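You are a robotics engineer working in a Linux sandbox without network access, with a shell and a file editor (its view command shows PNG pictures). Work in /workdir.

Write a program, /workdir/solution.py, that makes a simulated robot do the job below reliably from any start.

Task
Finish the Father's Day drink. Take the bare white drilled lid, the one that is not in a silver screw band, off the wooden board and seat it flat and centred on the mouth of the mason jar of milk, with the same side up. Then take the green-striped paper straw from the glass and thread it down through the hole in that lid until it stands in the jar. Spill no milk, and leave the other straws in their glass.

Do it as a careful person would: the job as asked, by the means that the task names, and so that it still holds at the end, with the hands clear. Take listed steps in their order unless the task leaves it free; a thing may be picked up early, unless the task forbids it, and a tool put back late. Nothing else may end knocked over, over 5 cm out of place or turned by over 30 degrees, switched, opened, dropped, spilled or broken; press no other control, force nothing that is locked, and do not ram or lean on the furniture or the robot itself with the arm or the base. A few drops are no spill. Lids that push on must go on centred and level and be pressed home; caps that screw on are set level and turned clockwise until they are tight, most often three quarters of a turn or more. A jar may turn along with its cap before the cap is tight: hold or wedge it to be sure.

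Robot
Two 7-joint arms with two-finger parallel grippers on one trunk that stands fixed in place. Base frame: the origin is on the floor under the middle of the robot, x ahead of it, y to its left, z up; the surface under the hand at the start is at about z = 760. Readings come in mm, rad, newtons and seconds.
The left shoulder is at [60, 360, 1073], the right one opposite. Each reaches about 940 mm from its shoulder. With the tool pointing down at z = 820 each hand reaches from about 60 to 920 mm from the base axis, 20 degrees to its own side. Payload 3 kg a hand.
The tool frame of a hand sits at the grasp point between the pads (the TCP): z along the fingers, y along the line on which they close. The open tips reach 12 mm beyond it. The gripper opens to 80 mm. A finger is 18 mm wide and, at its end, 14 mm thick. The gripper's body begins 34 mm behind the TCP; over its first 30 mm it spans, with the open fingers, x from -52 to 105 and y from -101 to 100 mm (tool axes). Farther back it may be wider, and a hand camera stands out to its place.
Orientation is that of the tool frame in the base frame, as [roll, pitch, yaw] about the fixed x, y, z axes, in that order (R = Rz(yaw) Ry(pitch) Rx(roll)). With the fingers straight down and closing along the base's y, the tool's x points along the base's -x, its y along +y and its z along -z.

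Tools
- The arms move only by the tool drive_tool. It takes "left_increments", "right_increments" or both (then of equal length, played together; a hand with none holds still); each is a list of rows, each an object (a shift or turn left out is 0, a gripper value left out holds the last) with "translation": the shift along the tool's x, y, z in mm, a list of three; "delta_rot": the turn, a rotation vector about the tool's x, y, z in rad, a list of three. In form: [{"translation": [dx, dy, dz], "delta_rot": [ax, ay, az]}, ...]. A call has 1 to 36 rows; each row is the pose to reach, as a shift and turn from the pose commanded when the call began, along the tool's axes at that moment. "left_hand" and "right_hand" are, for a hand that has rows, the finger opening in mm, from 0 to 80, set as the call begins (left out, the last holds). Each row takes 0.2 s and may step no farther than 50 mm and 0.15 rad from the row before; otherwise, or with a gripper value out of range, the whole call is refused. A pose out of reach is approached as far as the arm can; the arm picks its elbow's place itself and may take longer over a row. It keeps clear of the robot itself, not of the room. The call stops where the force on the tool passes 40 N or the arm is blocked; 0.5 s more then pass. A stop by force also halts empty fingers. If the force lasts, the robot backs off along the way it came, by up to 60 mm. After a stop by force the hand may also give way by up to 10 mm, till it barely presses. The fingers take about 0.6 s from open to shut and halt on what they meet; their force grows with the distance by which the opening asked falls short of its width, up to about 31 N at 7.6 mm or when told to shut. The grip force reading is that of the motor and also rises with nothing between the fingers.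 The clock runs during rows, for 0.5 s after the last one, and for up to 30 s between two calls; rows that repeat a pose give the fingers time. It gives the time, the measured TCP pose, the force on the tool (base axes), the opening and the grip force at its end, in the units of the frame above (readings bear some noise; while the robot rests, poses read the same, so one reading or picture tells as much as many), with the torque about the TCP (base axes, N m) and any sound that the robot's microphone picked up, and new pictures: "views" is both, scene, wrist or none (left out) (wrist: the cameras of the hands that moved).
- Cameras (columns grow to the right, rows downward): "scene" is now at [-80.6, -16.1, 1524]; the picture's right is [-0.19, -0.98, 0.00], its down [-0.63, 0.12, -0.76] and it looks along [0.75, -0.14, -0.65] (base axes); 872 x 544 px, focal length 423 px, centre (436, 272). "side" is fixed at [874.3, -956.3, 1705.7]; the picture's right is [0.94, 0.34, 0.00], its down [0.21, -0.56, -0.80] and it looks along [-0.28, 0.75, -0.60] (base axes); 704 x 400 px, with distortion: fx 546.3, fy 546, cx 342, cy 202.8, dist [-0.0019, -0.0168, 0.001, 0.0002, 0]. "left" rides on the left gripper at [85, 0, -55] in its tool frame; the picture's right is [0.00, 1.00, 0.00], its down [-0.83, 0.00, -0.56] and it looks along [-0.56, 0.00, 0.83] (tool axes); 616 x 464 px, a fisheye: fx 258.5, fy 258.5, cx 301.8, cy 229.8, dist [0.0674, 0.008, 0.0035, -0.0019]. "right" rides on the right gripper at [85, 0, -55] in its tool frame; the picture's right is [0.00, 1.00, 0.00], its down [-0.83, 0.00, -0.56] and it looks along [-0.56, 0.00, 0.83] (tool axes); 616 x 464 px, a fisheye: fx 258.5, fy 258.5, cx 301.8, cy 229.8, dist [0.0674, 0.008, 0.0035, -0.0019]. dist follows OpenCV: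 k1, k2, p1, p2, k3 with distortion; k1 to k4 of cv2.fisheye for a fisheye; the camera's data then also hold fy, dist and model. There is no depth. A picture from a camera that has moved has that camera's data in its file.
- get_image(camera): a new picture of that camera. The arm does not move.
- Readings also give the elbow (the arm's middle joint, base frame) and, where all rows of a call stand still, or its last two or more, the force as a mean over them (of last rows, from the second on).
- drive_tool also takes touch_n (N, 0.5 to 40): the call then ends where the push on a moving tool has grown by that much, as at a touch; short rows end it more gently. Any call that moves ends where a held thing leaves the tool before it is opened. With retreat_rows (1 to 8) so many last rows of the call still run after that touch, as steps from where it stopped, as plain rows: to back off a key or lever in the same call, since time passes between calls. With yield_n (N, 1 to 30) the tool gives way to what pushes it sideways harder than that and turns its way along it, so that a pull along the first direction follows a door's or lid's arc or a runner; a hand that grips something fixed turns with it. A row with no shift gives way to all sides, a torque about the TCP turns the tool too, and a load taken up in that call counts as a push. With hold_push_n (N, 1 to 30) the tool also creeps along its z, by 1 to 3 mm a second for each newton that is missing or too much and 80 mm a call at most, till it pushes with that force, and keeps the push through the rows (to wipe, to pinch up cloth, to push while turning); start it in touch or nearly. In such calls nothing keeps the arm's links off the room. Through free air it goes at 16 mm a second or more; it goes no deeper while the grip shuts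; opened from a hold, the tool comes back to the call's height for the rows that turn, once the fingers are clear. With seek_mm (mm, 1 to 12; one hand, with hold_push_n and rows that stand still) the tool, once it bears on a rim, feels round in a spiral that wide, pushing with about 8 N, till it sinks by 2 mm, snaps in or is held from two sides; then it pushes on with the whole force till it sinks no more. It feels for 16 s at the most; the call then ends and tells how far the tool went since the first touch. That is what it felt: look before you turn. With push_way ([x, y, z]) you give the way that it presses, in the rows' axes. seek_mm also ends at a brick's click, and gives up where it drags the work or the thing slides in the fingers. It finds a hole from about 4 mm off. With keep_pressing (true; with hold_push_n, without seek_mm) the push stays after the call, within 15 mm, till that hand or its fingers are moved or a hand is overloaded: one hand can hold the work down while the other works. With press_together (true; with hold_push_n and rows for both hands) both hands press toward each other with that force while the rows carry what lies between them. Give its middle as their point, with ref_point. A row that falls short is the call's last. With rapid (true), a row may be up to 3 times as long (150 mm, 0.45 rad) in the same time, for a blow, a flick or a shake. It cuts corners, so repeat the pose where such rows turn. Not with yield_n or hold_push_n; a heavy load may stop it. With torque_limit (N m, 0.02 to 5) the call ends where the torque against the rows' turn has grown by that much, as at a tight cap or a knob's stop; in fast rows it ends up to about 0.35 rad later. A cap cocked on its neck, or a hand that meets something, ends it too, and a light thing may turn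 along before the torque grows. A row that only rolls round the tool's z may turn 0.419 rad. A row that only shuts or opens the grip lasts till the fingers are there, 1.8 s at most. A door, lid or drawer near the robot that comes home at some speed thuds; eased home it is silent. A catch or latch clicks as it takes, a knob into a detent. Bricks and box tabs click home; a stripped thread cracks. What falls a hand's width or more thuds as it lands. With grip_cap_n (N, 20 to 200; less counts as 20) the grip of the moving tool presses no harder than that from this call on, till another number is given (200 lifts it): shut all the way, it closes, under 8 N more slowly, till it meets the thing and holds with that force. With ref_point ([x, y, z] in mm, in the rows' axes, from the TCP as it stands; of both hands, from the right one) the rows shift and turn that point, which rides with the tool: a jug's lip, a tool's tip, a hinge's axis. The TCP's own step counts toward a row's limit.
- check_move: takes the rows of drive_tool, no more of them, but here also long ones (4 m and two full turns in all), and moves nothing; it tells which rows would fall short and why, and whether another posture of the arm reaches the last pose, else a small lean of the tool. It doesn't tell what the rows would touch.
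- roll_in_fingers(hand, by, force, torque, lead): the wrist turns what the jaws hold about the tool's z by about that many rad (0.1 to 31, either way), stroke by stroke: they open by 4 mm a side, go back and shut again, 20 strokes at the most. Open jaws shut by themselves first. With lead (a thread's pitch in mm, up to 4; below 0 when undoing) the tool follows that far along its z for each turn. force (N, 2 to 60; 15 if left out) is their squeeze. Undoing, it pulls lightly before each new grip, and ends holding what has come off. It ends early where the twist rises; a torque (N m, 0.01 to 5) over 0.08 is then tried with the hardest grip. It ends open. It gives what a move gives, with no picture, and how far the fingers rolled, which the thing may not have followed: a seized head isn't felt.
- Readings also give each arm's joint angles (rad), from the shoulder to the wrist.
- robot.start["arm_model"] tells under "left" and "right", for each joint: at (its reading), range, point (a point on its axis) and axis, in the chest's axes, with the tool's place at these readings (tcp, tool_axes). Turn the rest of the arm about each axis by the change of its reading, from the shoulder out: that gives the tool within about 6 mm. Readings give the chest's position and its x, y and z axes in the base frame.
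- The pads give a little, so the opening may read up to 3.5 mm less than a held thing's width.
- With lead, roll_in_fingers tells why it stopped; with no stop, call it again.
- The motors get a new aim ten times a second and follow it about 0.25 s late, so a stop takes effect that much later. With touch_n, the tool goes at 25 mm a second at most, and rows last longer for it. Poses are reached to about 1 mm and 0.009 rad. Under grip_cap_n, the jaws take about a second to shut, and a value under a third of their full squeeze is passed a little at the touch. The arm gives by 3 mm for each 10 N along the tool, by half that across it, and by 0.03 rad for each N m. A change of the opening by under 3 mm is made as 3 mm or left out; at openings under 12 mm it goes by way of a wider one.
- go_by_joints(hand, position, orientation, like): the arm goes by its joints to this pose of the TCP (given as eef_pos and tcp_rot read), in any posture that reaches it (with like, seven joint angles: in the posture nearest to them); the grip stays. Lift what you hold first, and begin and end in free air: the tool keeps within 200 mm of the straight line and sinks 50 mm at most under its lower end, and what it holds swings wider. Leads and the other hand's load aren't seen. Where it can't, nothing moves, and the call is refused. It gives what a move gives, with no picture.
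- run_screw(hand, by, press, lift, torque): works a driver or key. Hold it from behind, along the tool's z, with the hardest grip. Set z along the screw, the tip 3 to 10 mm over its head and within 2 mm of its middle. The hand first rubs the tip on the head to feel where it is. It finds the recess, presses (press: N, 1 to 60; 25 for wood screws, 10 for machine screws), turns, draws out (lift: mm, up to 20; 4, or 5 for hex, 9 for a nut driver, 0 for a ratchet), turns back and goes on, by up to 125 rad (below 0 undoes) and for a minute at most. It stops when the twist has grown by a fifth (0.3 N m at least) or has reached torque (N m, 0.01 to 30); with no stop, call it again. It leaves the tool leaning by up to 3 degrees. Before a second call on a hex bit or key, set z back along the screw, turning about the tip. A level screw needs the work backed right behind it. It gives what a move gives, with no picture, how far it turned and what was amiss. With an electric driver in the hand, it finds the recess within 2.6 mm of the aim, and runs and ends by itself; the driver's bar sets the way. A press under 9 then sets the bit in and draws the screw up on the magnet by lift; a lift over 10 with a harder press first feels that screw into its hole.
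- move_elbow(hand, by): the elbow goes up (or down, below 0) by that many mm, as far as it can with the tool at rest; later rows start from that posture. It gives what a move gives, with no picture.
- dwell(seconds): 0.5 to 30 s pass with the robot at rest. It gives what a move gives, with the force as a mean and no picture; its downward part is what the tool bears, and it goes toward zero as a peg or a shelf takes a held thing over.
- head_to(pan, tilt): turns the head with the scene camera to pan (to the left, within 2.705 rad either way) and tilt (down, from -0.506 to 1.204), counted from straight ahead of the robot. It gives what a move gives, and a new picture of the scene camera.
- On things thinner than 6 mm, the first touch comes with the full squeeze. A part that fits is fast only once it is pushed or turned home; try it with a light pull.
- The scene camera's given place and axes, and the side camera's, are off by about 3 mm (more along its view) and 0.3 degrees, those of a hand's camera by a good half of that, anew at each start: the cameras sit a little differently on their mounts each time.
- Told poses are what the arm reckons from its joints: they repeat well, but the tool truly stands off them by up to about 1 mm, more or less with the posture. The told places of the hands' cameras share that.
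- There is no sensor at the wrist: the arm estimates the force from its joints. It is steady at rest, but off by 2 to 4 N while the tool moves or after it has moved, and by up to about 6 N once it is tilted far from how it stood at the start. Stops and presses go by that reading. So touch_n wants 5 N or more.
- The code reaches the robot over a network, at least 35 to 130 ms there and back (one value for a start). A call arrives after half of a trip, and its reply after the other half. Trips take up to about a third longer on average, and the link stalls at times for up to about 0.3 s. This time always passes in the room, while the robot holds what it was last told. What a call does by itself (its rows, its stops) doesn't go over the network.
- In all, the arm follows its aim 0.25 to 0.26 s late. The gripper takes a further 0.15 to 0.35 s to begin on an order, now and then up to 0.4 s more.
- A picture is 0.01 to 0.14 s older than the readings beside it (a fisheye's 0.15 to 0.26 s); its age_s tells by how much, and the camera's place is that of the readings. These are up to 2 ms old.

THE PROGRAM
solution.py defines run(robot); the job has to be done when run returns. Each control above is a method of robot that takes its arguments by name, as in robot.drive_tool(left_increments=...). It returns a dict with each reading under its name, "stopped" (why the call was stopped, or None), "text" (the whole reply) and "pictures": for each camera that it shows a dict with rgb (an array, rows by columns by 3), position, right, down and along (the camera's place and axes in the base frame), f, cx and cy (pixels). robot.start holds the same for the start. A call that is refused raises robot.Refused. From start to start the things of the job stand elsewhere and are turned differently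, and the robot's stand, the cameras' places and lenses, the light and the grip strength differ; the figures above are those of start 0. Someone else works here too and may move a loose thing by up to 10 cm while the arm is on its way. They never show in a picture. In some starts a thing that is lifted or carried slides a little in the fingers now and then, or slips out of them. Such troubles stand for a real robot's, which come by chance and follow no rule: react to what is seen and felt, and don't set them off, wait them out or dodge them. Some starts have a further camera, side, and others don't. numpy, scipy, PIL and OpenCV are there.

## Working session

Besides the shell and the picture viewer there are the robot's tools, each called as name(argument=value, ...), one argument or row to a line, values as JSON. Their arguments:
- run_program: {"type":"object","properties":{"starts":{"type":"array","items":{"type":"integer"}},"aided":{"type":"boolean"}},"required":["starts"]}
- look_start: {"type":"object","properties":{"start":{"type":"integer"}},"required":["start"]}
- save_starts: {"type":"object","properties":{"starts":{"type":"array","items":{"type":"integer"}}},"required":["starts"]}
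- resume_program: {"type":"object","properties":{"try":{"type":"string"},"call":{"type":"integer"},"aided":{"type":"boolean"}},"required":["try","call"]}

Start 0 reads:
t: 0.0
left_eef_pos: [494.3, 159.0, 1197.1]
left_tcp_rot: [-3.141, 0.0, -3.142]
left_ft_force: [0.0, 0.0, 0.0]
left_moment: [0.0, 0.0, 0.0]
left_opening: 80.1
left_grip_force: 0.1
left_joint angles: [0.246, -0.265, 0.166, 2.032, 0.044, 1.372, 0.396]
left_elbow: [52.2, 347.9, 1399.0]
right_eef_pos: [484.0, -255.9, 1167.5]
right_tcp_rot: [-3.141, 0.002, 3.141]
right_ft_force: [0.0, 0.0, 0.0]
right_moment: [0.0, 0.0, 0.0]
right_opening: 80.1
right_grip_force: 0.0
right_joint angles: [0.129, -0.391, 0.096, 2.229, 0.038, 1.302, 0.208]
right_elbow: [14.9, -357.8, 1396.0]
chest position: [-0.1, -0.1, 1073.0]
chest axes: [[1.0, 0.0, 0.0], [0.0, 1.0, 0.0], [0.0, 0.0, 1.0]]
head pan, tilt: [-0.19, 0.702]
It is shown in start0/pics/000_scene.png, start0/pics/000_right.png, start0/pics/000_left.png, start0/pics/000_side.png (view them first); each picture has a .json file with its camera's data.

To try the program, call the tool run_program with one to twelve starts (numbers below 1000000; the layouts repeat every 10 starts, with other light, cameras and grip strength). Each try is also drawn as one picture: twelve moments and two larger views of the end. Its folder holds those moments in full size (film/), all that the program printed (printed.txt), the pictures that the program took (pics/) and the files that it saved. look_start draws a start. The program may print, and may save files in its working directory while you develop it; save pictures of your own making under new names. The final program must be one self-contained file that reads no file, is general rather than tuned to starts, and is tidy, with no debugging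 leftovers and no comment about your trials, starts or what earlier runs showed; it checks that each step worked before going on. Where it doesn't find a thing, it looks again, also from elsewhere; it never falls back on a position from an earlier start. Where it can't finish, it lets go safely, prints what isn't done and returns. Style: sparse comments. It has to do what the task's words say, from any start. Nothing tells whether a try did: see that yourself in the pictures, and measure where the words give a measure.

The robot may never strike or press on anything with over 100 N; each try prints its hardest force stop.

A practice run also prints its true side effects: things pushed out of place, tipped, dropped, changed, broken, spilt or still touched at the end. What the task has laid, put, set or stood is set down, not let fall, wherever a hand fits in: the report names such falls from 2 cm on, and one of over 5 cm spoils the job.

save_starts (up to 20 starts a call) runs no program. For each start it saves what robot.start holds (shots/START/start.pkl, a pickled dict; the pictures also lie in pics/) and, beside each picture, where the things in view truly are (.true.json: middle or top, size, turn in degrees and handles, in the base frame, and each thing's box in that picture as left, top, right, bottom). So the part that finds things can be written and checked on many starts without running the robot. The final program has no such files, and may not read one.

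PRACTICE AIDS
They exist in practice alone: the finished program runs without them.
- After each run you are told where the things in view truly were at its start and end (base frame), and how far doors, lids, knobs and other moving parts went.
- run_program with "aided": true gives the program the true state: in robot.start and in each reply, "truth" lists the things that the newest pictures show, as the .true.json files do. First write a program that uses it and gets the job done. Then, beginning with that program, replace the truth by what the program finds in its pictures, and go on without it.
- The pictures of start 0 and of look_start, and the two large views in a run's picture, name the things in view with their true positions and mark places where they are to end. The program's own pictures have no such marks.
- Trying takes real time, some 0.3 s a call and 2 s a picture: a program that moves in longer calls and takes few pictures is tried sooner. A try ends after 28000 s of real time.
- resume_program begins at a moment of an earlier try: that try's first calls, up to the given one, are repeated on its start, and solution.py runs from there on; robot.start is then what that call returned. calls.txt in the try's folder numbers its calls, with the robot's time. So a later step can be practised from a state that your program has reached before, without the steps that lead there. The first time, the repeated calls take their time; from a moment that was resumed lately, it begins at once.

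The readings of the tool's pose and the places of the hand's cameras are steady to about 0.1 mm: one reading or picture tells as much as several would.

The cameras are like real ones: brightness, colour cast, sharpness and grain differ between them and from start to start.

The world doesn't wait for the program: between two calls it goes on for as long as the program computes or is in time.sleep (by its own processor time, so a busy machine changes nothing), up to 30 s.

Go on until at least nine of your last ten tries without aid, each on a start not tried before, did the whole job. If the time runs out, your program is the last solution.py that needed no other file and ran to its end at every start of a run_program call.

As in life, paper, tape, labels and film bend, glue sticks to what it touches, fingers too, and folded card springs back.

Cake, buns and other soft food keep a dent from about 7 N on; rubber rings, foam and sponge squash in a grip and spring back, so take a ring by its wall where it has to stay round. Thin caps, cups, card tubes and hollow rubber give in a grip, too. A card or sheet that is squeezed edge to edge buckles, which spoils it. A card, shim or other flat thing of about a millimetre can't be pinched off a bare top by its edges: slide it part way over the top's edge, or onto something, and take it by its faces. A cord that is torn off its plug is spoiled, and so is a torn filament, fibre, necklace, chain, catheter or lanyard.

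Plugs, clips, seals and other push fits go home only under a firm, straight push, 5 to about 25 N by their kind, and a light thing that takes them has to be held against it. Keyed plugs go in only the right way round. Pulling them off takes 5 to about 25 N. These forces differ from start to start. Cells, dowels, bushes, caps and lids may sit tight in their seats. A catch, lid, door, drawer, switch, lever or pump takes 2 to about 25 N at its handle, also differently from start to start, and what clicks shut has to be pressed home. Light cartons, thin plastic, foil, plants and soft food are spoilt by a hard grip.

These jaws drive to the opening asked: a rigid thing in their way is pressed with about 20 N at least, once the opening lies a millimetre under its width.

```bash
cd /workdir; ls -laR . | head -50; cat start0/pics/*.json; nproc; python3 -c "import cv2, scipy, numpy; print(cv2.__version__, scipy.__version__, numpy.__version__)"
```

```text
.:
total 16
drwxr-xr-x  4 agent agent 4096 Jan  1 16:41 .
drwxr-xr-x 22 root  root  4096 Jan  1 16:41 ..
drwxr-xr-x  2 agent agent 4096 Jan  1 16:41 pics
drwxr-xr-x  3 agent agent 4096 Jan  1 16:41 start0

./pics:
total 8
drwxr-xr-x 2 agent agent 4096 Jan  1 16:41 .
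drwxr-xr-x 4 agent agent 4096 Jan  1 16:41 ..

./start0:
total 12
drwxr-xr-x 3 agent agent 4096 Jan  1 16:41 .
drwxr-xr-x 4 agent agent 4096 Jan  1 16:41 ..
drwxr-xr-x 2 agent agent 4096 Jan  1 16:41 pics

./start0/pics:
total 1836
drwxr-xr-x 2 agent agent   4096 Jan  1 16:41 .
drwxr-xr-x 3 agent agent   4096 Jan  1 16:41 ..
-rw-r--r-- 1 agent agent    269 Jan  1  1970 000_left.json
-rw-r--r-- 1 agent agent 389868 Jan  1  1970 000_left.png
-rw-r--r-- 1 agent agent    267 Jan  1  1970 000_right.json
-rw-r--r-- 1 agent agent 308856 Jan  1  1970 000_right.png
-rw-r--r-- 1 agent agent    196 Jan  1  1970 000_scene.json
-rw-r--r-- 1 agent agent 691294 Jan  1  1970 000_scene.png
-rw-r--r-- 1 agent agent    269 Jan  1  1970 000_side.json
-rw-r--r-- 1 agent agent 455336 Jan  1  1970 000_side.png
{"position": [409.1, 160.3, 1252.3], "right": [0.0009, 1.0, 0.0001], "down": [0.8277, -0.0007, 0.5612], "along": [0.5612, -0.0004, -0.8277], "f": 258.5, "cx": 301.8, "cy": 229.8, "fy": 258.5, "dist": [0.0674, 0.008, 0.0035, -0.0019], "model": "fisheye", "age_s": 0.247}{"position": [398.4, -257.4, 1222.5], "right": [0.0009, 1.0, -0.0], "down": [0.827, -0.0008, 0.5622], "along": [0.5622, -0.0005, -0.8271], "f": 258.5, "cx": 301.8, "cy": 229.8, "fy": 258.5, "dist": [0.0674, 0.008, 0.0035, -0.0019], "model": "fisheye", "age_s": 0.217}{"position": [-80.6, -16.1, 1524.0], "right": [-0.1897, -0.9819, 0.0], "down": [-0.6335, 0.1224, -0.764], "along": [0.7502, -0.1449, -0.6452], "f": 423.3, "cx": 436.0, "cy": 272.0, "age_s": 0.025}{"position": [874.3, -956.3, 1705.7], "right": [0.9386, 0.345, 0.0], "down": [0.207, -0.563, -0.8001], "along": [-0.276, 0.751, -0.5999], "f": 546.3, "cx": 342.0, "cy": 202.8, "fy": 546.0, "dist": [-0.0019, -0.0168, 0.001, 0.0002, 0], "model": "radial", "age_s": 0.054}2
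4.12.0 1.16.1 2.3.5
```

View /workdir/start0/pics/000_scene.png

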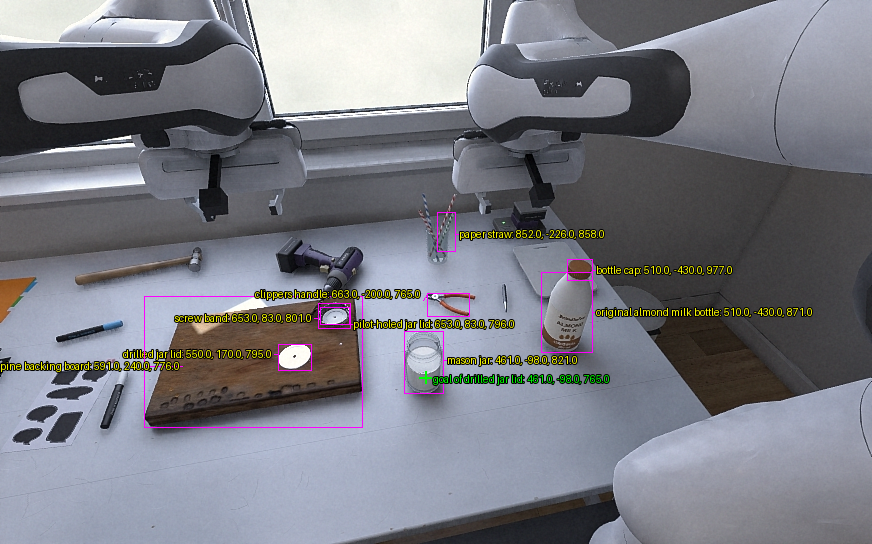

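View /workdir/start0/pics/000_right.png

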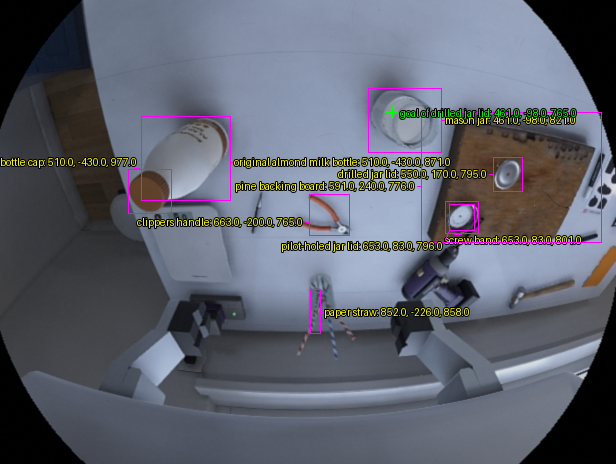

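View /workdir/start0/pics/000_left.png

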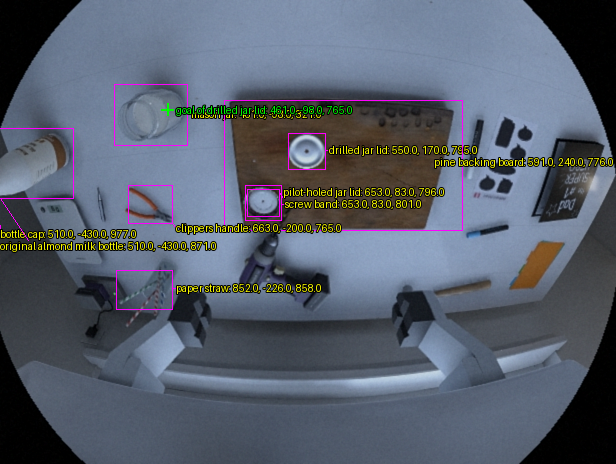

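View /workdir/start0/pics/000_side.png

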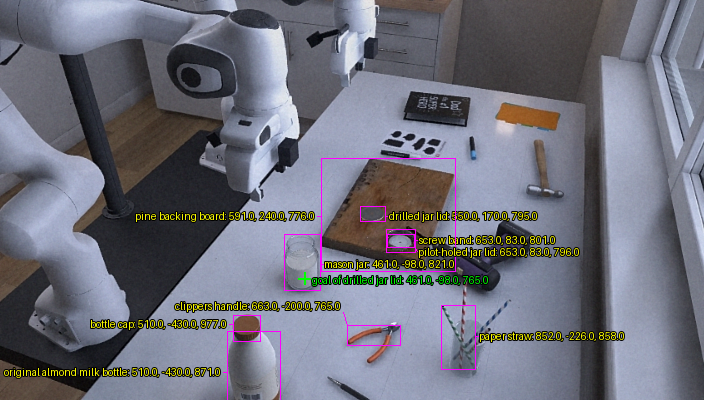

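save_starts(
  starts=[0,1,2,3,4,5,6,7,8,9,10,11,12,13,14,15,16,17,18,19],
)

```text
shots/0: start.pkl, pics/000_scene.true.json, pics/000_right.true.json, pics/000_left.true.json, pics/000_side.true.json
shots/1: start.pkl, pics/000_scene.true.json, pics/000_right.true.json, pics/000_left.true.json, pics/000_side.true.json
shots/2: start.pkl, pics/000_scene.true.json, pics/000_right.true.json, pics/000_left.true.json, pics/000_side.true.json
shots/3: start.pkl, pics/000_scene.true.json, pics/000_right.true.json, pics/000_left.true.json, pics/000_side.true.json
shots/4: start.pkl, pics/000_scene.true.json, pics/000_right.true.json, pics/000_left.true.json, pics/000_side.true.json
shots/5: start.pkl, pics/000_scene.true.json, pics/000_right.true.json, pics/000_left.true.json, pics/000_side.true.json
shots/6: start.pkl, pics/000_scene.true.json, pics/000_right.true.json, pics/000_left.true.json, pics/000_side.true.json
shots/7: start.pkl, pics/000_scene.true.json, pics/000_right.true.json, pics/000_left.true.json, pics/000_side.true.json
shots/8: start.pkl, pics/000_scene.true.json, pics/000_right.true.json, pics/000_left.true.json, pics/000_side.true.json
shots/9: start.pkl, pics/000_scene.true.json, pics/000_right.true.json, pics/000_left.true.json, pics/000_side.true.json
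shots/10: start.pkl, pics/000_scene.true.json, pics/000_right.true.json, pics/000_left.true.json, pics/000_side.true.json
shots/11: start.pkl, pics/000_scene.true.json, pics/000_right.true.json, pics/000_left.true.json, pics/000_side.true.json
shots/12: start.pkl, pics/000_scene.true.json, pics/000_right.true.json, pics/000_left.true.json, pics/000_side.true.json
shots/13: start.pkl, pics/000_scene.true.json, pics/000_right.true.json, pics/000_left.true.json, pics/000_side.true.json
shots/14: start.pkl, pics/000_scene.true.json, pics/000_right.true.json, pics/000_left.true.json, pics/000_side.true.json
shots/15: start.pkl, pics/000_scene.true.json, pics/000_right.true.json, pics/000_left.true.json, pics/000_side.true.json
shots/16: start.pkl, pics/000_scene.true.json, pics/000_right.true.json, pics/000_left.true.json, pics/000_side.true.json
shots/17: start.pkl, pics/000_scene.true.json, pics/000_right.true.json, pics/000_left.true.json, pics/000_side.true.json
shots/18: start.pkl, pics/000_scene.true.json, pics/000_right.true.json, pics/000_left.true.json, pics/000_side.true.json
shots/19: start.pkl, pics/000_scene.true.json, pics/000_right.true.json, pics/000_left.true.json, pics/000_side.true.json
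```

```bash
cd /workdir; ls shots/0 shots/0/pics; cat shots/0/pics/000_scene.true.json; echo; python3 -c "
import pickle
d=pickle.load(open('shots/0/start.pkl','rb'))
for k,v in d.items():
    if k=='pictures':
        for c,p in v.items(): print(c,{kk:(vv if kk!='rgb' else vv.shape) for kk,vv in p.items()})
    else: print(k,repr(v))
"
```

```text
shots/0:
pics
start.pkl

shots/0/pics:
000_left.json
000_left.png
000_left.true.json
000_right.json
000_right.png
000_right.true.json
000_scene.json
000_scene.png
000_scene.true.json
000_side.json
000_side.png
000_side.true.json
{"time_s": 0.0, "things": [{"name": "drilled jar lid", "centre": [550.0, 170.0, 795.0], "size": [68.0, 68.0, 4.0], "yaw": -90.0, "tilt": 0, "foot_top_z": [793.0, 797.0], "box": [278, 344, 311, 370]}, {"name": "mason jar", "centre": [461.0, -98.0, 821.0], "size": [76.0, 76.0, 122.0], "yaw": -115.0, "tilt": 0, "foot_top_z": [760.0, 882.0], "box": [404, 331, 443, 393]}, {"name": "paper straw", "centre": [852.0, -226.0, 858.0], "size": [6.0, 6.0, 197.0], "yaw": -156.0, "tilt": 25, "foot_top_z": [768.0, 949.0], "box": [437, 212, 455, 251]}, {"name": "bottle cap", "centre": [510.0, -430.0, 977.0], "size": [45.0, 45.0, 17.0], "yaw": -105.0, "tilt": 0, "foot_top_z": [968.0, 985.0], "box": [567, 259, 592, 280]}, {"name": "original almond milk bottle", "centre": [510.0, -430.0, 871.0], "size": [86.0, 86.0, 222.0], "yaw": -105.0, "tilt": 0, "foot_top_z": [760.0, 982.0], "box": [541, 272, 592, 352]}, {"name": "screw band", "centre": [653.0, 83.0, 801.0], "size": [72.0, 72.0, 16.0], "yaw": -15.0, "tilt": 180, "foot_top_z": [793.0, 808.0], "box": [318, 303, 350, 328]}, {"name": "pine backing board", "centre": [591.0, 240.0, 776.0], "size": [410.0, 268.0, 33.0], "yaw": -90.0, "tilt": 0, "foot_top_z": [760.0, 793.0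], "box": [144, 296, 362, 427]}, {"name": "pilot-holed jar lid", "centre": [653.0, 83.0, 796.0], "size": [68.0, 68.0, 4.0], "yaw": -15.0, "tilt": 180, "foot_top_z": [794.0, 798.0], "box": [320, 307, 349, 324]}, {"name": "clippers handle", "centre": [663.0, -200.0, 765.0], "moves": "turns", "axis": [0.0, 0.0, -1.0], "pivot": [705.0, -170.0, 765.0], "now": 20.0, "shut_open": [0.0, 20.0], "box": [427, 293, 469, 316]}]}
stopped None
text 't: 0.0\nleft_eef_pos: [494.3, 159.0, 1197.1]\nleft_tcp_rot: [-3.141, 0.0, -3.142]\nleft_ft_force: [0.0, 0.0, 0.0]\nleft_moment: [0.0, 0.0, 0.0]\nleft_opening: 80.1\nleft_grip_force: 0.1\nleft_joint angles: [0.246, -0.265, 0.166, 2.032, 0.044, 1.372, 0.396]\nleft_elbow: [52.2, 347.9, 1399.0]\nright_eef_pos: [484.0, -255.9, 1167.5]\nright_tcp_rot: [-3.141, 0.002, 3.141]\nright_ft_force: [0.0, 0.0, 0.0]\nright_moment: [0.0, 0.0, 0.0]\nright_opening: 80.1\nright_grip_force: 0.0\nright_joint angles: [0.129, -0.391, 0.096, 2.229, 0.038, 1.302, 0.208]\nright_elbow: [14.9, -357.8, 1396.0]\nchest position: [-0.1, -0.1, 1073.0]\nchest axes: [[1.0, 0.0, 0.0], [0.0, 1.0, 0.0], [0.0, 0.0, 1.0]]\nhead pan, tilt: [-0.19, 0.702]'
t 0.0
left_eef_pos [494.3, 159.0, 1197.1]
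left_tcp_rot [-3.141, 0.0, -3.142]
left_ft_force [0.0, 0.0, 0.0]
left_moment [0.0, 0.0, 0.0]
left_opening 80.1
left_grip_force 0.1
left_joint angles [0.246, -0.265, 0.166, 2.032, 0.044, 1.372, 0.396]
left_elbow [52.2, 347.9, 1399.0]
right_eef_pos [484.0, -255.9, 1167.5]
right_tcp_rot [-3.141, 0.002, 3.141]
right_ft_force [0.0, 0.0, 0.0]
right_moment [0.0, 0.0, 0.0]
right_opening 80.1
right_grip_force 0.0
right_joint angles [0.129, -0.391, 0.096, 2.229, 0.038, 1.302, 0.208]
right_elbow [14.9, -357.8, 1396.0]
chest position [-0.1, -0.1, 1073.0]
chest axes [[1.0, 0.0, 0.0], [0.0, 1.0, 0.0], [0.0, 0.0, 1.0]]
head pan, tilt [-0.19, 0.702]
scene {'position': array([ -80.6,  -16.1, 1524. ]), 'right': array([-0.1897, -0.9819,  0.    ]), 'down': array([-0.6335,  0.1224, -0.764 ]), 'along': array([ 0.7502, -0.1449, -0.6452]), 'f': 423.3, 'cx': 436.0, 'cy': 272.0, 'age_s': 0.025, 'rgb': (544, 872, 3)}
right {'position': array([ 398.4, -257.4, 1222.5]), 'right': array([ 9.e-04,  1.e+00, -0.e+00]), 'down': array([ 8.270e-01, -8.000e-04,  5.622e-01]), 'along': array([ 5.622e-01, -5.000e-04, -8.271e-01]), 'f': 258.5, 'cx': 301.8, 'cy': 229.8, 'fy': 258.5, 'dist': array([ 0.0674,  0.008 ,  0.0035, -0.0019]), 'model': 'fisheye', 'age_s': 0.217, 'rgb': (464, 616, 3)}
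left {'position': array([ 409.1,  160.3, 1252.3]), 'right': array([9.e-04, 1.e+00, 1.e-04]), 'down': array([ 8.277e-01, -7.000e-04,  5.612e-01]), 'along': array([ 5.612e-01, -4.000e-04, -8.277e-01]), 'f': 258.5, 'cx': 301.8, 'cy': 229.8, 'fy': 258.5, 'dist': array([ 0.0674,  0.008 ,  0.0035, -0.0019]), 'model': 'fisheye', 'age_s': 0.247, 'rgb': (464, 616, 3)}
side {'position': array([ 874.3, -956.3, 1705.7]), 'right': array([0.9386, 0.345 , 0.    ]), 'down': array([ 0.207 , -0.563 , -0.8001]), 'along': array([-0.276 ,  0.751 , -0.5999]), 'f': 546.3, 'cx': 342.0, 'cy': 202.8, 'fy': 546.0, 'dist': array([-0.0019, -0.0168,  0.001 ,  0.0002,  0.    ]), 'model': 'radial', 'age_s': 0.054, 'rgb': (400, 704, 3)}
arm_model {'left': {'at': [0.24557, -0.26546, 0.16493, 2.03209, 0.04398, 1.37235, 0.39567], 'range': [[-2.86234, 2.86234], [-1.72788, 1.72788], [-2.86234, 2.86234], [0.10472, 3.03687], [-2.86234, 2.86234], [-0.57596, 3.12414], [-3.64774, 2.07694]], 'point': [[60.0, 360.0, 0.0], [60.0, 360.0, 0.0], [-20.4, 380.2, 304.9], [52.4, 347.9, 326.3], [413.3, 193.1, 331.1], [413.3, 193.1, 331.1], [494.5, 159.1, 224.1]], 'axis': [[0.0, 0.0, -1.0], [0.243, 0.97, 0.0], [0.2545, -0.0638, -0.965], [0.3935, 0.9183, 0.0431], [-0.9043, 0.3782, 0.1978], [0.3858, 0.9226, 0.0], [0.0005, -0.0002, 1.0]], 'slides': [False, False, False, False, False, False, False], 'tcp': [494.4, 159.1, 124.1], 'tool_axes': [[-1.0, 0.0004, 0.0005], [0.0004, 1.0, 0.0002], [-0.0005, 0.0002, -1.0]]}, 'right': {'at': [0.12881, -0.39165, 0.09564, 2.22896, 0.03787, 1.30184, 0.20804], 'range': [[-2.86234, 2.86234], [-1.72788, 1.72788], [-2.86234, 2.86234], [0.10472, 3.03687], [-2.86234, 2.86234], [-0.57596, 3.12414], [-3.64774, 2.07694]], 'point': [[60.0, -360.0, 0.0], [60.0, -360.0, 0.0], [-59.6, -375.5, 292.1], [14.6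, -357.9, 323.4], [397.7, -274.2, 301.3], [397.7, -274.2, 301.3], [483.9, -256.0, 194.4]], 'axis': [[0.0, 0.0, 1.0], [-0.1285, 0.9917, 0.0], [-0.3786, -0.049, 0.9243], [-0.2154, 0.9758, -0.0365], [0.9437, 0.1985, -0.2646], [-0.2058, 0.9786, 0.0001], [0.001, 0.0003, -1.0]], 'slides': [False, False, False, False, False, False, False], 'tcp': [484.0, -256.0, 94.4], 'tool_axes': [[-1.0, 0.0007, -0.001], [0.0007, 1.0, 0.0003], [0.001, 0.0003, -1.0]]}}
```

```bash
cd /workdir; python3 -c "
import pickle,json,glob
for s in range(20):
    d=pickle.load(open(f'shots/{s}/start.pkl','rb'))
    T={}
    for f in glob.glob(f'shots/{s}/pics/*.true.json'):
        for t in json.load(open(f))['things']: T[t['name']]=t
    print('== start',s,list(d['pictures']),d['left_eef_pos'],d['right_eef_pos'],d['head pan, tilt'],d['chest position'], [ (round(p['f']),p['rgb'].shape[:2]) for p in d['pictures'].values()])
    for n,t in T.items():
        if n in ('bottle cap','pilot-holed jar lid','clippers handle'): continue
        print('   ',n,t['centre'],t.get('size'),t.get('yaw'),t.get('tilt'),t.get('foot_top_z'))
"
python3 -c "
from PIL import Image
import pickle
for k in range(0,10,4):
    ims=[Image.fromarray(pickle.load(open(f'/workdir/shots/{s}/start.pkl','rb'))['pictures']['scene']['rgb']) for s in range(k,k+4)]
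    W=Image.new('RGB',(872*2,544*2))
    for i,im in enumerate(ims): W.paste(im,(872*(i%2),544*(i//2)))
    W.save(f'/tmp/m{k}.png')
"
```

```text
== start 0 ['scene', 'right', 'left', 'side'] [494.3, 159.0, 1197.1] [484.0, -255.9, 1167.5] [-0.19, 0.702] [-0.1, -0.1, 1073.0] [(423, (544, 872)), (258, (464, 616)), (258, (464, 616)), (546, (400, 704))]
    drilled jar lid [550.0, 170.0, 795.0] [68.0, 68.0, 4.0] -90.0 0 [793.0, 797.0]
    mason jar [461.0, -98.0, 821.0] [76.0, 76.0, 122.0] -115.0 0 [760.0, 882.0]
    paper straw [852.0, -226.0, 858.0] [6.0, 6.0, 197.0] -156.0 25 [768.0, 949.0]
    original almond milk bottle [510.0, -430.0, 871.0] [86.0, 86.0, 222.0] -105.0 0 [760.0, 982.0]
    screw band [653.0, 83.0, 801.0] [72.0, 72.0, 16.0] -15.0 180 [793.0, 808.0]
    pine backing board [591.0, 240.0, 776.0] [410.0, 268.0, 33.0] -90.0 0 [760.0, 793.0]
== start 1 ['scene', 'right', 'left', 'side'] [531.5, 174.2, 1105.5] [562.1, -311.0, 1101.6] [0.199, 0.862] [0.1, 0.3, 1073.1] [(362, (544, 872)), (258, (464, 616)), (258, (464, 616)), (398, (400, 704))]
    drilled jar lid [650.0, 220.0, 795.0] [68.0, 68.0, 4.0] -90.0 0 [793.0, 797.0]
    mason jar [604.0, -231.0, 821.0] [76.0, 76.0, 122.0] -24.0 0 [760.0, 882.0]
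    paper straw [952.0, -176.0, 858.0] [6.0, 6.0, 197.0] -156.0 25 [768.0, 949.0]
    original almond milk bottle [610.0, -380.0, 871.0] [86.0, 86.0, 222.0] -105.0 0 [760.0, 982.0]
    screw band [753.0, 133.0, 801.0] [72.0, 72.0, 16.0] -15.0 180 [793.0, 808.0]
    pine backing board [691.0, 290.0, 776.0] [410.0, 268.0, 33.0] -90.0 0 [760.0, 793.0]
    centre punch [766.0, -298.0, 765.0] [102.0, 10.0, 11.0] -15.0 30 [758.0, 772.0]
    kitchen scale tare button [764.0, -520.0, 779.0] None None None None
    wire clippers [799.0, -161.0, 765.0] [129.0, 33.0, 13.0] 70.0 0 [759.0, 772.0]
    drill chuck [853.0, 144.0, 796.0] None None None None
== start 2 ['scene', 'right', 'left', 'side'] [622.2, 149.9, 1111.5] [466.4, -262.9, 1095.4] [0.124, 0.901] [0.1, -0.2, 1073.0] [(415, (544, 872)), (258, (464, 616)), (258, (464, 616)), (384, (400, 704))]
    drilled jar lid [550.0, 220.0, 795.0] [68.0, 68.0, 4.0] -90.0 0 [793.0, 797.0]
    mason jar [466.0, -124.0, 821.0] [76.0, 76.0, 122.0] 103.0 0 [760.0, 882.0]
    paper straw [852.0, -176.0, 858.0] [6.0, 6.0, 197.0] -156.0 25 [768.0, 949.0]
    original almond milk bottle [510.0, -380.0, 871.0] [86.0, 86.0, 222.0] -105.0 0 [760.0, 982.0]
    screw band [653.0, 133.0, 801.0] [72.0, 72.0, 16.0] -15.0 180 [793.0, 808.0]
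    drill chuck [753.0, 144.0, 796.0] None None None None
    pine backing board [591.0, 290.0, 776.0] [410.0, 268.0, 33.0] -90.0 0 [760.0, 793.0]
    drill speed switch [815.0, 81.0, 794.0] None None None None
    drill trigger [842.0, 156.0, 795.0] None None None None
    centre punch [666.0, -298.0, 765.0] [102.0, 10.0, 11.0] -15.0 30 [758.0, 772.0]
    cordless drill [868.0, 155.0, 794.0] [137.0, 66.0, 178.0] 153.0 90 [760.0, 829.0]
    wire clippers [699.0, -161.0, 765.0] [129.0, 33.0, 13.0] 70.0 0 [759.0, 772.0]
    battery pack [916.0, 238.0, 794.0] [84.0, 66.0, 58.0] 153.0 90 [760.0, 828.0]
== start 3 ['scene', 'right', 'left', 'side'] [557.7, 192.9, 1133.9] [493.4, -309.0, 1115.1] [-0.337, 0.833] [-0.1, 0.0, 1073.1] [(349, (544, 872)), (258, (464, 616)), (258, (464, 616)), (497, (400, 704))]
    drilled jar lid [600.0, 170.0, 795.0] [68.0, 68.0, 4.0] -90.0 0 [793.0, 797.0]
    mason jar [515.0, -103.0, 821.0] [76.0, 76.0, 122.0] 158.0 0 [760.0, 882.0]
    paper straw [902.0, -226.0, 858.0] [6.0, 6.0, 197.0] -156.0 25 [768.0, 949.0]
    original almond milk bottle [560.0, -430.0, 871.0] [86.0, 86.0, 222.0] -105.0 0 [760.0, 982.0]
    pine backing board [641.0, 240.0, 776.0] [410.0, 268.0, 33.0] -90.0 0 [760.0, 793.0]
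    screw band [703.0, 83.0, 801.0] [72.0, 72.0, 16.0] -15.0 180 [793.0, 808.0]
    centre punch [716.0, -348.0, 765.0] [102.0, 10.0, 11.0] -15.0 30 [758.0, 772.0]
    drill chuck [803.0, 94.0, 796.0] None None None None
    wire clippers [749.0, -212.0, 765.0] [129.0, 33.0, 13.0] 70.0 0 [759.0, 772.0]
== start 4 ['scene', 'right', 'left', 'side'] [483.4, 182.2, 1142.9] [518.5, -279.6, 1194.5] [0.339, 1.018] [0.0, 0.1, 1073.0] [(334, (544, 872)), (258, (464, 616)), (258, (464, 616)), (460, (400, 704))]
    drilled jar lid [550.0, 220.0, 795.0] [68.0, 68.0, 4.0] -90.0 0 [793.0, 797.0]
    mason jar [525.0, -175.0, 821.0] [76.0, 76.0, 122.0] -49.0 0 [760.0, 882.0]
    paper straw [852.0, -176.0, 858.0] [6.0, 6.0, 197.0] -156.0 25 [768.0, 949.0]
    original almond milk bottle [510.0, -380.0, 871.0] [86.0, 86.0, 222.0] -105.0 0 [760.0, 982.0]
    screw band [653.0, 133.0, 801.0] [72.0, 72.0, 16.0] -15.0 180 [793.0, 808.0]
    pine backing board [591.0, 290.0, 776.0] [410.0, 268.0, 33.0] -90.0 0 [760.0, 793.0]
    drill chuck [753.0, 144.0, 796.0] None None None None
== start 5 ['scene', 'right', 'left', 'side'] [612.3, 156.1, 1172.0] [494.5, -255.8, 1149.9] [0.236, 0.894] [-0.0, 0.2, 1073.0] [(434, (544, 872)), (258, (464, 616)), (258, (464, 616)), (532, (400, 704))]
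    drilled jar lid [600.0, 170.0, 795.0] [68.0, 68.0, 4.0] -90.0 0 [793.0, 797.0]
    mason jar [512.0, -81.0, 821.0] [76.0, 76.0, 122.0] 7.0 0 [760.0, 882.0]
    paper straw [902.0, -226.0, 858.0] [6.0, 6.0, 197.0] -156.0 25 [768.0, 949.0]
    original almond milk bottle [560.0, -430.0, 871.0] [86.0, 86.0, 222.0] -105.0 0 [760.0, 982.0]
    screw band [703.0, 83.0, 801.0] [72.0, 72.0, 16.0] -15.0 180 [793.0, 808.0]
    pine backing board [641.0, 240.0, 776.0] [410.0, 268.0, 33.0] -90.0 0 [760.0, 793.0]
    drill chuck [803.0, 94.0, 796.0] None None None None
== start 6 ['scene', 'right', 'left', 'side'] [586.4, 267.0, 1180.3] [566.4, -251.8, 1119.2] [0.391, 0.836] [-0.2, 0.1, 1073.1] [(332, (544, 872)), (258, (464, 616)), (258, (464, 616)), (546, (400, 704))]
    drilled jar lid [600.0, 220.0, 795.0] [68.0, 68.0, 4.0] -90.0 0 [793.0, 797.0]
    mason jar [495.0, -94.0, 821.0] [76.0, 76.0, 122.0] -82.0 0 [760.0, 882.0]
    paper straw [903.0, -144.0, 859.0] [6.0, 6.0, 197.0] 110.0 24 [768.0, 950.0]
    original almond milk bottle [560.0, -380.0, 871.0] [86.0, 86.0, 222.0] -105.0 0 [760.0, 982.0]
    centre punch [716.0, -298.0, 765.0] [102.0, 10.0, 11.0] -15.0 30 [758.0, 772.0]
    wire clippers [749.0, -162.0, 765.0] [129.0, 33.0, 13.0] 70.0 0 [759.0, 772.0]
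    pine backing board [641.0, 290.0, 776.0] [410.0, 268.0, 33.0] -90.0 0 [760.0, 793.0]
    screw band [703.0, 133.0, 801.0] [72.0, 72.0, 16.0] -15.0 180 [793.0, 808.0]
== start 7 ['scene', 'right', 'left', 'side'] [539.6, 190.3, 1106.5] [571.8, -292.7, 1099.8] [-0.37, 0.763] [0.1, 0.1, 1073.0] [(348, (544, 872)), (258, (464, 616)), (258, (464, 616)), (523, (400, 704))]
    drilled jar lid [600.0, 170.0, 795.0] [68.0, 68.0, 4.0] -90.0 0 [793.0, 797.0]
    mason jar [480.0, -78.0, 821.0] [76.0, 76.0, 122.0] 159.0 0 [760.0, 882.0]
    paper straw [938.0, -194.0, 858.0] [6.0, 6.0, 197.0] 24.0 25 [768.0, 949.0]
    original almond milk bottle [560.0, -430.0, 871.0] [86.0, 86.0, 222.0] -105.0 0 [760.0, 982.0]
    pine backing board [641.0, 240.0, 776.0] [410.0, 268.0, 33.0] -90.0 0 [760.0, 793.0]
    screw band [703.0, 83.0, 801.0] [72.0, 72.0, 16.0] -15.0 180 [793.0, 808.0]
    centre punch [716.0, -348.0, 765.0] [102.0, 10.0, 11.0] -15.0 30 [758.0, 772.0]
    wire clippers [749.0, -211.0, 765.0] [129.0, 33.0, 13.0] 70.0 0 [759.0, 772.0]
    drill chuck [803.0, 94.0, 796.0] None None None None
    kitchen scale tare button [714.0, -570.0, 779.0] None None None None
== start 8 ['scene', 'right', 'left', 'side'] [622.1, 247.0, 1193.0] [449.1, -249.5, 1181.2] [-0.014, 0.714] [-0.0, -0.2, 1073.0] [(355, (544, 872)), (258, (464, 616)), (258, (464, 616)), (423, (400, 704))]
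    drilled jar lid [550.0, 220.0, 795.0] [68.0, 68.0, 4.0] -90.0 0 [793.0, 797.0]
    mason jar [456.0, -59.0, 821.0] [76.0, 76.0, 122.0] -114.0 0 [760.0, 882.0]
    paper straw [852.0, -176.0, 858.0] [6.0, 6.0, 197.0] -156.0 25 [768.0, 949.0]
    original almond milk bottle [510.0, -380.0, 871.0] [86.0, 86.0, 222.0] -105.0 0 [760.0, 982.0]
    screw band [653.0, 133.0, 801.0] [72.0, 72.0, 16.0] -15.0 180 [793.0, 808.0]
    pine backing board [591.0, 290.0, 776.0] [410.0, 268.0, 33.0] -90.0 0 [760.0, 793.0]
    drill chuck [753.0, 144.0, 796.0] None None None None
== start 9 ['scene', 'right', 'left', 'side'] [503.8, 118.0, 1175.0] [542.7, -333.1, 1199.4] [0.239, 0.656] [-0.1, -0.2, 1072.9] [(345, (544, 872)), (258, (464, 616)), (258, (464, 616)), (482, (400, 704))]
    drilled jar lid [650.0, 170.0, 795.0] [68.0, 68.0, 4.0] -90.0 0 [793.0, 797.0]
    mason jar [680.0, -78.0, 821.0] [76.0, 76.0, 122.0] 109.0 0 [760.0, 882.0]
    paper straw [952.0, -226.0, 858.0] [6.0, 6.0, 197.0] -156.0 25 [768.0, 949.0]
    original almond milk bottle [610.0, -430.0, 871.0] [86.0, 86.0, 222.0] -105.0 0 [760.0, 982.0]
== start 10 ['scene', 'right', 'left', 'side'] [498.1, 142.6, 1171.8] [491.3, -251.3, 1162.1] [-0.077, 0.75] [-0.0, 0.2, 1073.1] [(386, (544, 872)), (258, (464, 616)), (258, (464, 616)), (546, (400, 704))]
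    drilled jar lid [550.0, 170.0, 795.0] [68.0, 68.0, 4.0] -90.0 0 [793.0, 797.0]
    mason jar [461.0, -98.0, 821.0] [76.0, 76.0, 122.0] -115.0 0 [760.0, 882.0]
    paper straw [852.0, -226.0, 858.0] [6.0, 6.0, 197.0] -156.0 25 [768.0, 949.0]
    original almond milk bottle [510.0, -430.0, 871.0] [86.0, 86.0, 222.0] -105.0 0 [760.0, 982.0]
    screw band [653.0, 83.0, 801.0] [72.0, 72.0, 16.0] -15.0 180 [793.0, 808.0]
    pine backing board [591.0, 240.0, 776.0] [410.0, 268.0, 33.0] -90.0 0 [760.0, 793.0]
    centre punch [666.0, -348.0, 765.0] [102.0, 10.0, 11.0] -15.0 30 [758.0, 772.0]
    wire clippers [699.0, -212.0, 765.0] [129.0, 33.0, 13.0] 70.0 0 [759.0, 772.0]
== start 11 ['scene', 'right', 'left', 'side'] [645.3, 123.9, 1107.0] [543.3, -345.2, 1139.2] [-0.321, 0.817] [-0.2, 0.1, 1073.2] [(385, (544, 872)), (258, (464, 616)), (258, (464, 616)), (462, (400, 704))]
    drilled jar lid [650.0, 220.0, 795.0] [68.0, 68.0, 4.0] -90.0 0 [793.0, 797.0]
    mason jar [604.0, -231.0, 821.0] [76.0, 76.0, 122.0] -24.0 0 [760.0, 882.0]
    paper straw [952.0, -176.0, 858.0] [6.0, 6.0, 197.0] -156.0 25 [768.0, 949.0]
    original almond milk bottle [610.0, -380.0, 871.0] [86.0, 86.0, 222.0] -105.0 0 [760.0, 982.0]
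    screw band [753.0, 133.0, 801.0] [72.0, 72.0, 16.0] -15.0 180 [793.0, 808.0]
    pine backing board [691.0, 290.0, 776.0] [410.0, 268.0, 33.0] -90.0 0 [760.0, 793.0]
    drill chuck [853.0, 144.0, 796.0] None None None None
    drill speed switch [915.0, 81.0, 794.0] None None None None
    drill trigger [942.0, 156.0, 795.0] None None None None
    drill direction switch [949.0, 131.0, 798.0] None None None None
    cordless drill [968.0, 155.0, 794.0] [137.0, 66.0, 178.0] 153.0 90 [760.0, 829.0]
    centre punch [766.0, -298.0, 765.0] [102.0, 10.0, 11.0] -15.0 30 [758.0, 772.0]
== start 12 ['scene', 'right', 'left', 'side'] [541.7, 198.4, 1098.8] [542.9, -265.1, 1165.3] [0.105, 0.934] [0.1, -0.0, 1072.8] [(408, (544, 872)), (258, (464, 616)), (258, (464, 616)), (396, (400, 704))]
    drilled jar lid [550.0, 220.0, 795.0] [68.0, 68.0, 4.0] -90.0 0 [793.0, 797.0]
    mason jar [466.0, -124.0, 821.0] [76.0, 76.0, 122.0] 103.0 0 [760.0, 882.0]
    paper straw [852.0, -176.0, 858.0] [6.0, 6.0, 197.0] -156.0 25 [768.0, 949.0]
    screw band [653.0, 133.0, 801.0] [72.0, 72.0, 16.0] -15.0 180 [793.0, 808.0]
    original almond milk bottle [510.0, -380.0, 871.0] [86.0, 86.0, 222.0] -105.0 0 [760.0, 982.0]
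    pine backing board [591.0, 290.0, 776.0] [410.0, 268.0, 33.0] -90.0 0 [760.0, 793.0]
    drill chuck [753.0, 144.0, 796.0] None None None None
    centre punch [666.0, -298.0, 765.0] [102.0, 10.0, 11.0] -15.0 30 [758.0, 772.0]
    drill speed switch [815.0, 80.0, 794.0] None None None None
    drill trigger [842.0, 155.0, 795.0] None None None None
    drill direction switch [849.0, 131.0, 798.0] None None None None
    wire clippers [699.0, -162.0, 765.0] [129.0, 33.0, 13.0] 70.0 0 [759.0, 772.0]
    cordless drill [868.0, 155.0, 794.0] [137.0, 66.0, 178.0] 153.0 90 [760.0, 829.0]
== start 13 ['scene', 'right', 'left', 'side'] [527.7, 160.7, 1196.4] [539.3, -272.9, 1161.0] [0.14, 0.927] [-0.2, -0.1, 1073.1] [(446, (544, 872)), (258, (464, 616)), (258, (464, 616)), (373, (400, 704))]
    drilled jar lid [600.0, 170.0, 795.0] [68.0, 68.0, 4.0] -90.0 0 [793.0, 797.0]
    mason jar [515.0, -103.0, 821.0] [76.0, 76.0, 122.0] 158.0 0 [760.0, 882.0]
    paper straw [902.0, -226.0, 858.0] [6.0, 6.0, 197.0] -156.0 25 [768.0, 949.0]
    original almond milk bottle [560.0, -430.0, 871.0] [86.0, 86.0, 222.0] -105.0 0 [760.0, 982.0]
    screw band [703.0, 83.0, 801.0] [72.0, 72.0, 16.0] -15.0 180 [793.0, 808.0]
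    pine backing board [641.0, 240.0, 776.0] [410.0, 268.0, 33.0] -90.0 0 [760.0, 793.0]
    centre punch [716.0, -348.0, 765.0] [102.0, 10.0, 11.0] -15.0 30 [758.0, 772.0]
== start 14 ['scene', 'right', 'left', 'side'] [533.1, 163.9, 1179.0] [587.1, -289.1, 1166.0] [0.01, 0.747] [0.1, 0.1, 1073.0] [(326, (544, 872)), (258, (464, 616)), (258, (464, 616)), (508, (400, 704))]
    drilled jar lid [550.0, 220.0, 795.0] [68.0, 68.0, 4.0] -90.0 0 [793.0, 797.0]
    mason jar [525.0, -175.0, 821.0] [76.0, 76.0, 122.0] -49.0 0 [760.0, 882.0]
    paper straw [887.0, -177.0, 859.0] [6.0, 6.0, 197.0] -70.0 24 [768.0, 950.0]
    original almond milk bottle [510.0, -380.0, 871.0] [86.0, 86.0, 222.0] -105.0 0 [760.0, 982.0]
    screw band [653.0, 133.0, 801.0] [72.0, 72.0, 16.0] -15.0 180 [793.0, 808.0]
    centre punch [666.0, -298.0, 765.0] [102.0, 10.0, 11.0] -15.0 30 [758.0, 772.0]
    pine backing board [591.0, 290.0, 776.0] [410.0, 268.0, 33.0] -90.0 0 [760.0, 793.0]
    wire clippers [699.0, -162.0, 765.0] [129.0, 33.0, 13.0] 70.0 0 [759.0, 772.0]
    drill chuck [753.0, 144.0, 796.0] None None None None
== start 15 ['scene', 'right', 'left', 'side'] [645.7, 239.9, 1141.5] [481.0, -249.3, 1120.8] [-0.106, 0.86] [-0.1, 0.2, 1073.1] [(438, (544, 872)), (258, (464, 616)), (258, (464, 616)), (378, (400, 704))]
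    drilled jar lid [600.0, 170.0, 795.0] [68.0, 68.0, 4.0] -90.0 0 [793.0, 797.0]
    mason jar [512.0, -81.0, 821.0] [76.0, 76.0, 122.0] 7.0 0 [760.0, 882.0]
    paper straw [902.0, -226.0, 858.0] [6.0, 6.0, 197.0] -156.0 25 [768.0, 949.0]
    original almond milk bottle [560.0, -430.0, 871.0] [86.0, 86.0, 222.0] -105.0 0 [760.0, 982.0]
    pine backing board [641.0, 240.0, 776.0] [410.0, 268.0, 33.0] -90.0 0 [760.0, 793.0]
    screw band [703.0, 83.0, 801.0] [72.0, 72.0, 16.0] -15.0 180 [793.0, 808.0]
    drill chuck [803.0, 94.0, 796.0] None None None None
    centre punch [716.0, -348.0, 765.0] [102.0, 10.0, 11.0] -15.0 30 [758.0, 772.0]
    drill trigger [892.0, 105.0, 795.0] None None None None
    wire clippers [749.0, -212.0, 765.0] [129.0, 33.0, 13.0] 70.0 0 [759.0, 772.0]
== start 16 ['scene', 'right', 'left', 'side'] [526.5, 190.0, 1166.0] [574.4, -328.5, 1161.8] [-0.049, 0.799] [-0.1, -0.0, 1073.0] [(352, (544, 872)), (258, (464, 616)), (258, (464, 616)), (378, (400, 704))]
    drilled jar lid [600.0, 220.0, 795.0] [68.0, 68.0, 4.0] -90.0 0 [793.0, 797.0]
    mason jar [495.0, -94.0, 821.0] [76.0, 76.0, 122.0] -82.0 0 [760.0, 882.0]
    paper straw [902.0, -176.0, 858.0] [6.0, 6.0, 197.0] -156.0 25 [768.0, 949.0]
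    original almond milk bottle [560.0, -380.0, 871.0] [86.0, 86.0, 222.0] -105.0 0 [760.0, 982.0]
    screw band [703.0, 133.0, 801.0] [72.0, 72.0, 16.0] -15.0 180 [793.0, 808.0]
    pine backing board [641.0, 290.0, 776.0] [410.0, 268.0, 33.0] -90.0 0 [760.0, 793.0]
    centre punch [716.0, -298.0, 765.0] [102.0, 10.0, 11.0] -15.0 30 [758.0, 772.0]
== start 17 ['scene', 'right', 'left', 'side'] [606.5, 137.5, 1104.3] [464.5, -269.5, 1113.5] [-0.319, 0.902] [0.0, 0.0, 1073.0] [(377, (544, 872)), (258, (464, 616)), (258, (464, 616)), (521, (400, 704))]
    drilled jar lid [600.0, 170.0, 795.0] [68.0, 68.0, 4.0] -90.0 0 [793.0, 797.0]
    mason jar [480.0, -78.0, 821.0] [76.0, 76.0, 122.0] 159.0 0 [760.0, 882.0]
    paper straw [902.0, -226.0, 858.0] [6.0, 6.0, 197.0] -156.0 25 [768.0, 949.0]
    original almond milk bottle [560.0, -430.0, 871.0] [86.0, 86.0, 222.0] -105.0 0 [760.0, 982.0]
    screw band [703.0, 83.0, 801.0] [72.0, 72.0, 16.0] -15.0 180 [793.0, 808.0]
    pine backing board [641.0, 240.0, 776.0] [410.0, 268.0, 33.0] -90.0 0 [760.0, 793.0]
    drill chuck [803.0, 94.0, 796.0] None None None None
    drill trigger [892.0, 105.0, 795.0] None None None None
    cordless drill [918.0, 105.0, 794.0] [137.0, 66.0, 178.0] 153.0 90 [760.0, 829.0]
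    centre punch [716.0, -348.0, 765.0] [102.0, 10.0, 11.0] -15.0 30 [758.0, 772.0]
== start 18 ['scene', 'right', 'left', 'side'] [637.6, 233.0, 1151.2] [557.9, -271.8, 1121.2] [-0.007, 0.614] [0.1, 0.1, 1073.1] [(335, (544, 872)), (258, (464, 616)), (258, (464, 616)), (546, (400, 704))]
    drilled jar lid [550.0, 220.0, 795.0] [68.0, 68.0, 4.0] -90.0 0 [793.0, 797.0]
    mason jar [456.0, -59.0, 821.0] [76.0, 76.0, 122.0] -114.0 0 [760.0, 882.0]
    paper straw [887.0, -177.0, 859.0] [6.0, 6.0, 197.0] -70.0 24 [768.0, 950.0]
    original almond milk bottle [510.0, -380.0, 871.0] [86.0, 86.0, 222.0] -105.0 0 [760.0, 982.0]
    screw band [653.0, 133.0, 801.0] [72.0, 72.0, 16.0] -15.0 180 [793.0, 808.0]
    centre punch [666.0, -298.0, 765.0] [102.0, 10.0, 11.0] -15.0 30 [758.0, 772.0]
    pine backing board [591.0, 290.0, 776.0] [410.0, 268.0, 33.0] -90.0 0 [760.0, 793.0]
    drill chuck [753.0, 144.0, 796.0] None None None None
    wire clippers [699.0, -162.0, 765.0] [129.0, 33.0, 13.0] 70.0 0 [759.0, 772.0]
    drill trigger [842.0, 155.0, 795.0] None None None None
    drill speed switch [815.0, 80.0, 794.0] None None None None
== start 19 ['scene', 'right', 'left', 'side'] [548.7, 161.4, 1109.1] [525.2, -303.5, 1164.3] [0.251, 0.787] [0.0, -0.0, 1072.9] [(371, (544, 872)), (258, (464, 616)), (258, (464, 616)), (425, (400, 704))]
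    drilled jar lid [650.0, 170.0, 795.0] [68.0, 68.0, 4.0] -90.0 0 [793.0, 797.0]
    mason jar [680.0, -78.0, 821.0] [76.0, 76.0, 122.0] 109.0 0 [760.0, 882.0]
    paper straw [952.0, -226.0, 858.0] [6.0, 6.0, 197.0] -156.0 25 [768.0, 949.0]
    original almond milk bottle [610.0, -430.0, 871.0] [86.0, 86.0, 222.0] -105.0 0 [760.0, 982.0]
    pine backing board [691.0, 240.0, 776.0] [410.0, 268.0, 33.0] -90.0 0 [760.0, 793.0]
    screw band [753.0, 83.0, 801.0] [72.0, 72.0, 16.0] -15.0 180 [793.0, 808.0]
    drill chuck [853.0, 94.0, 796.0] None None None None
```

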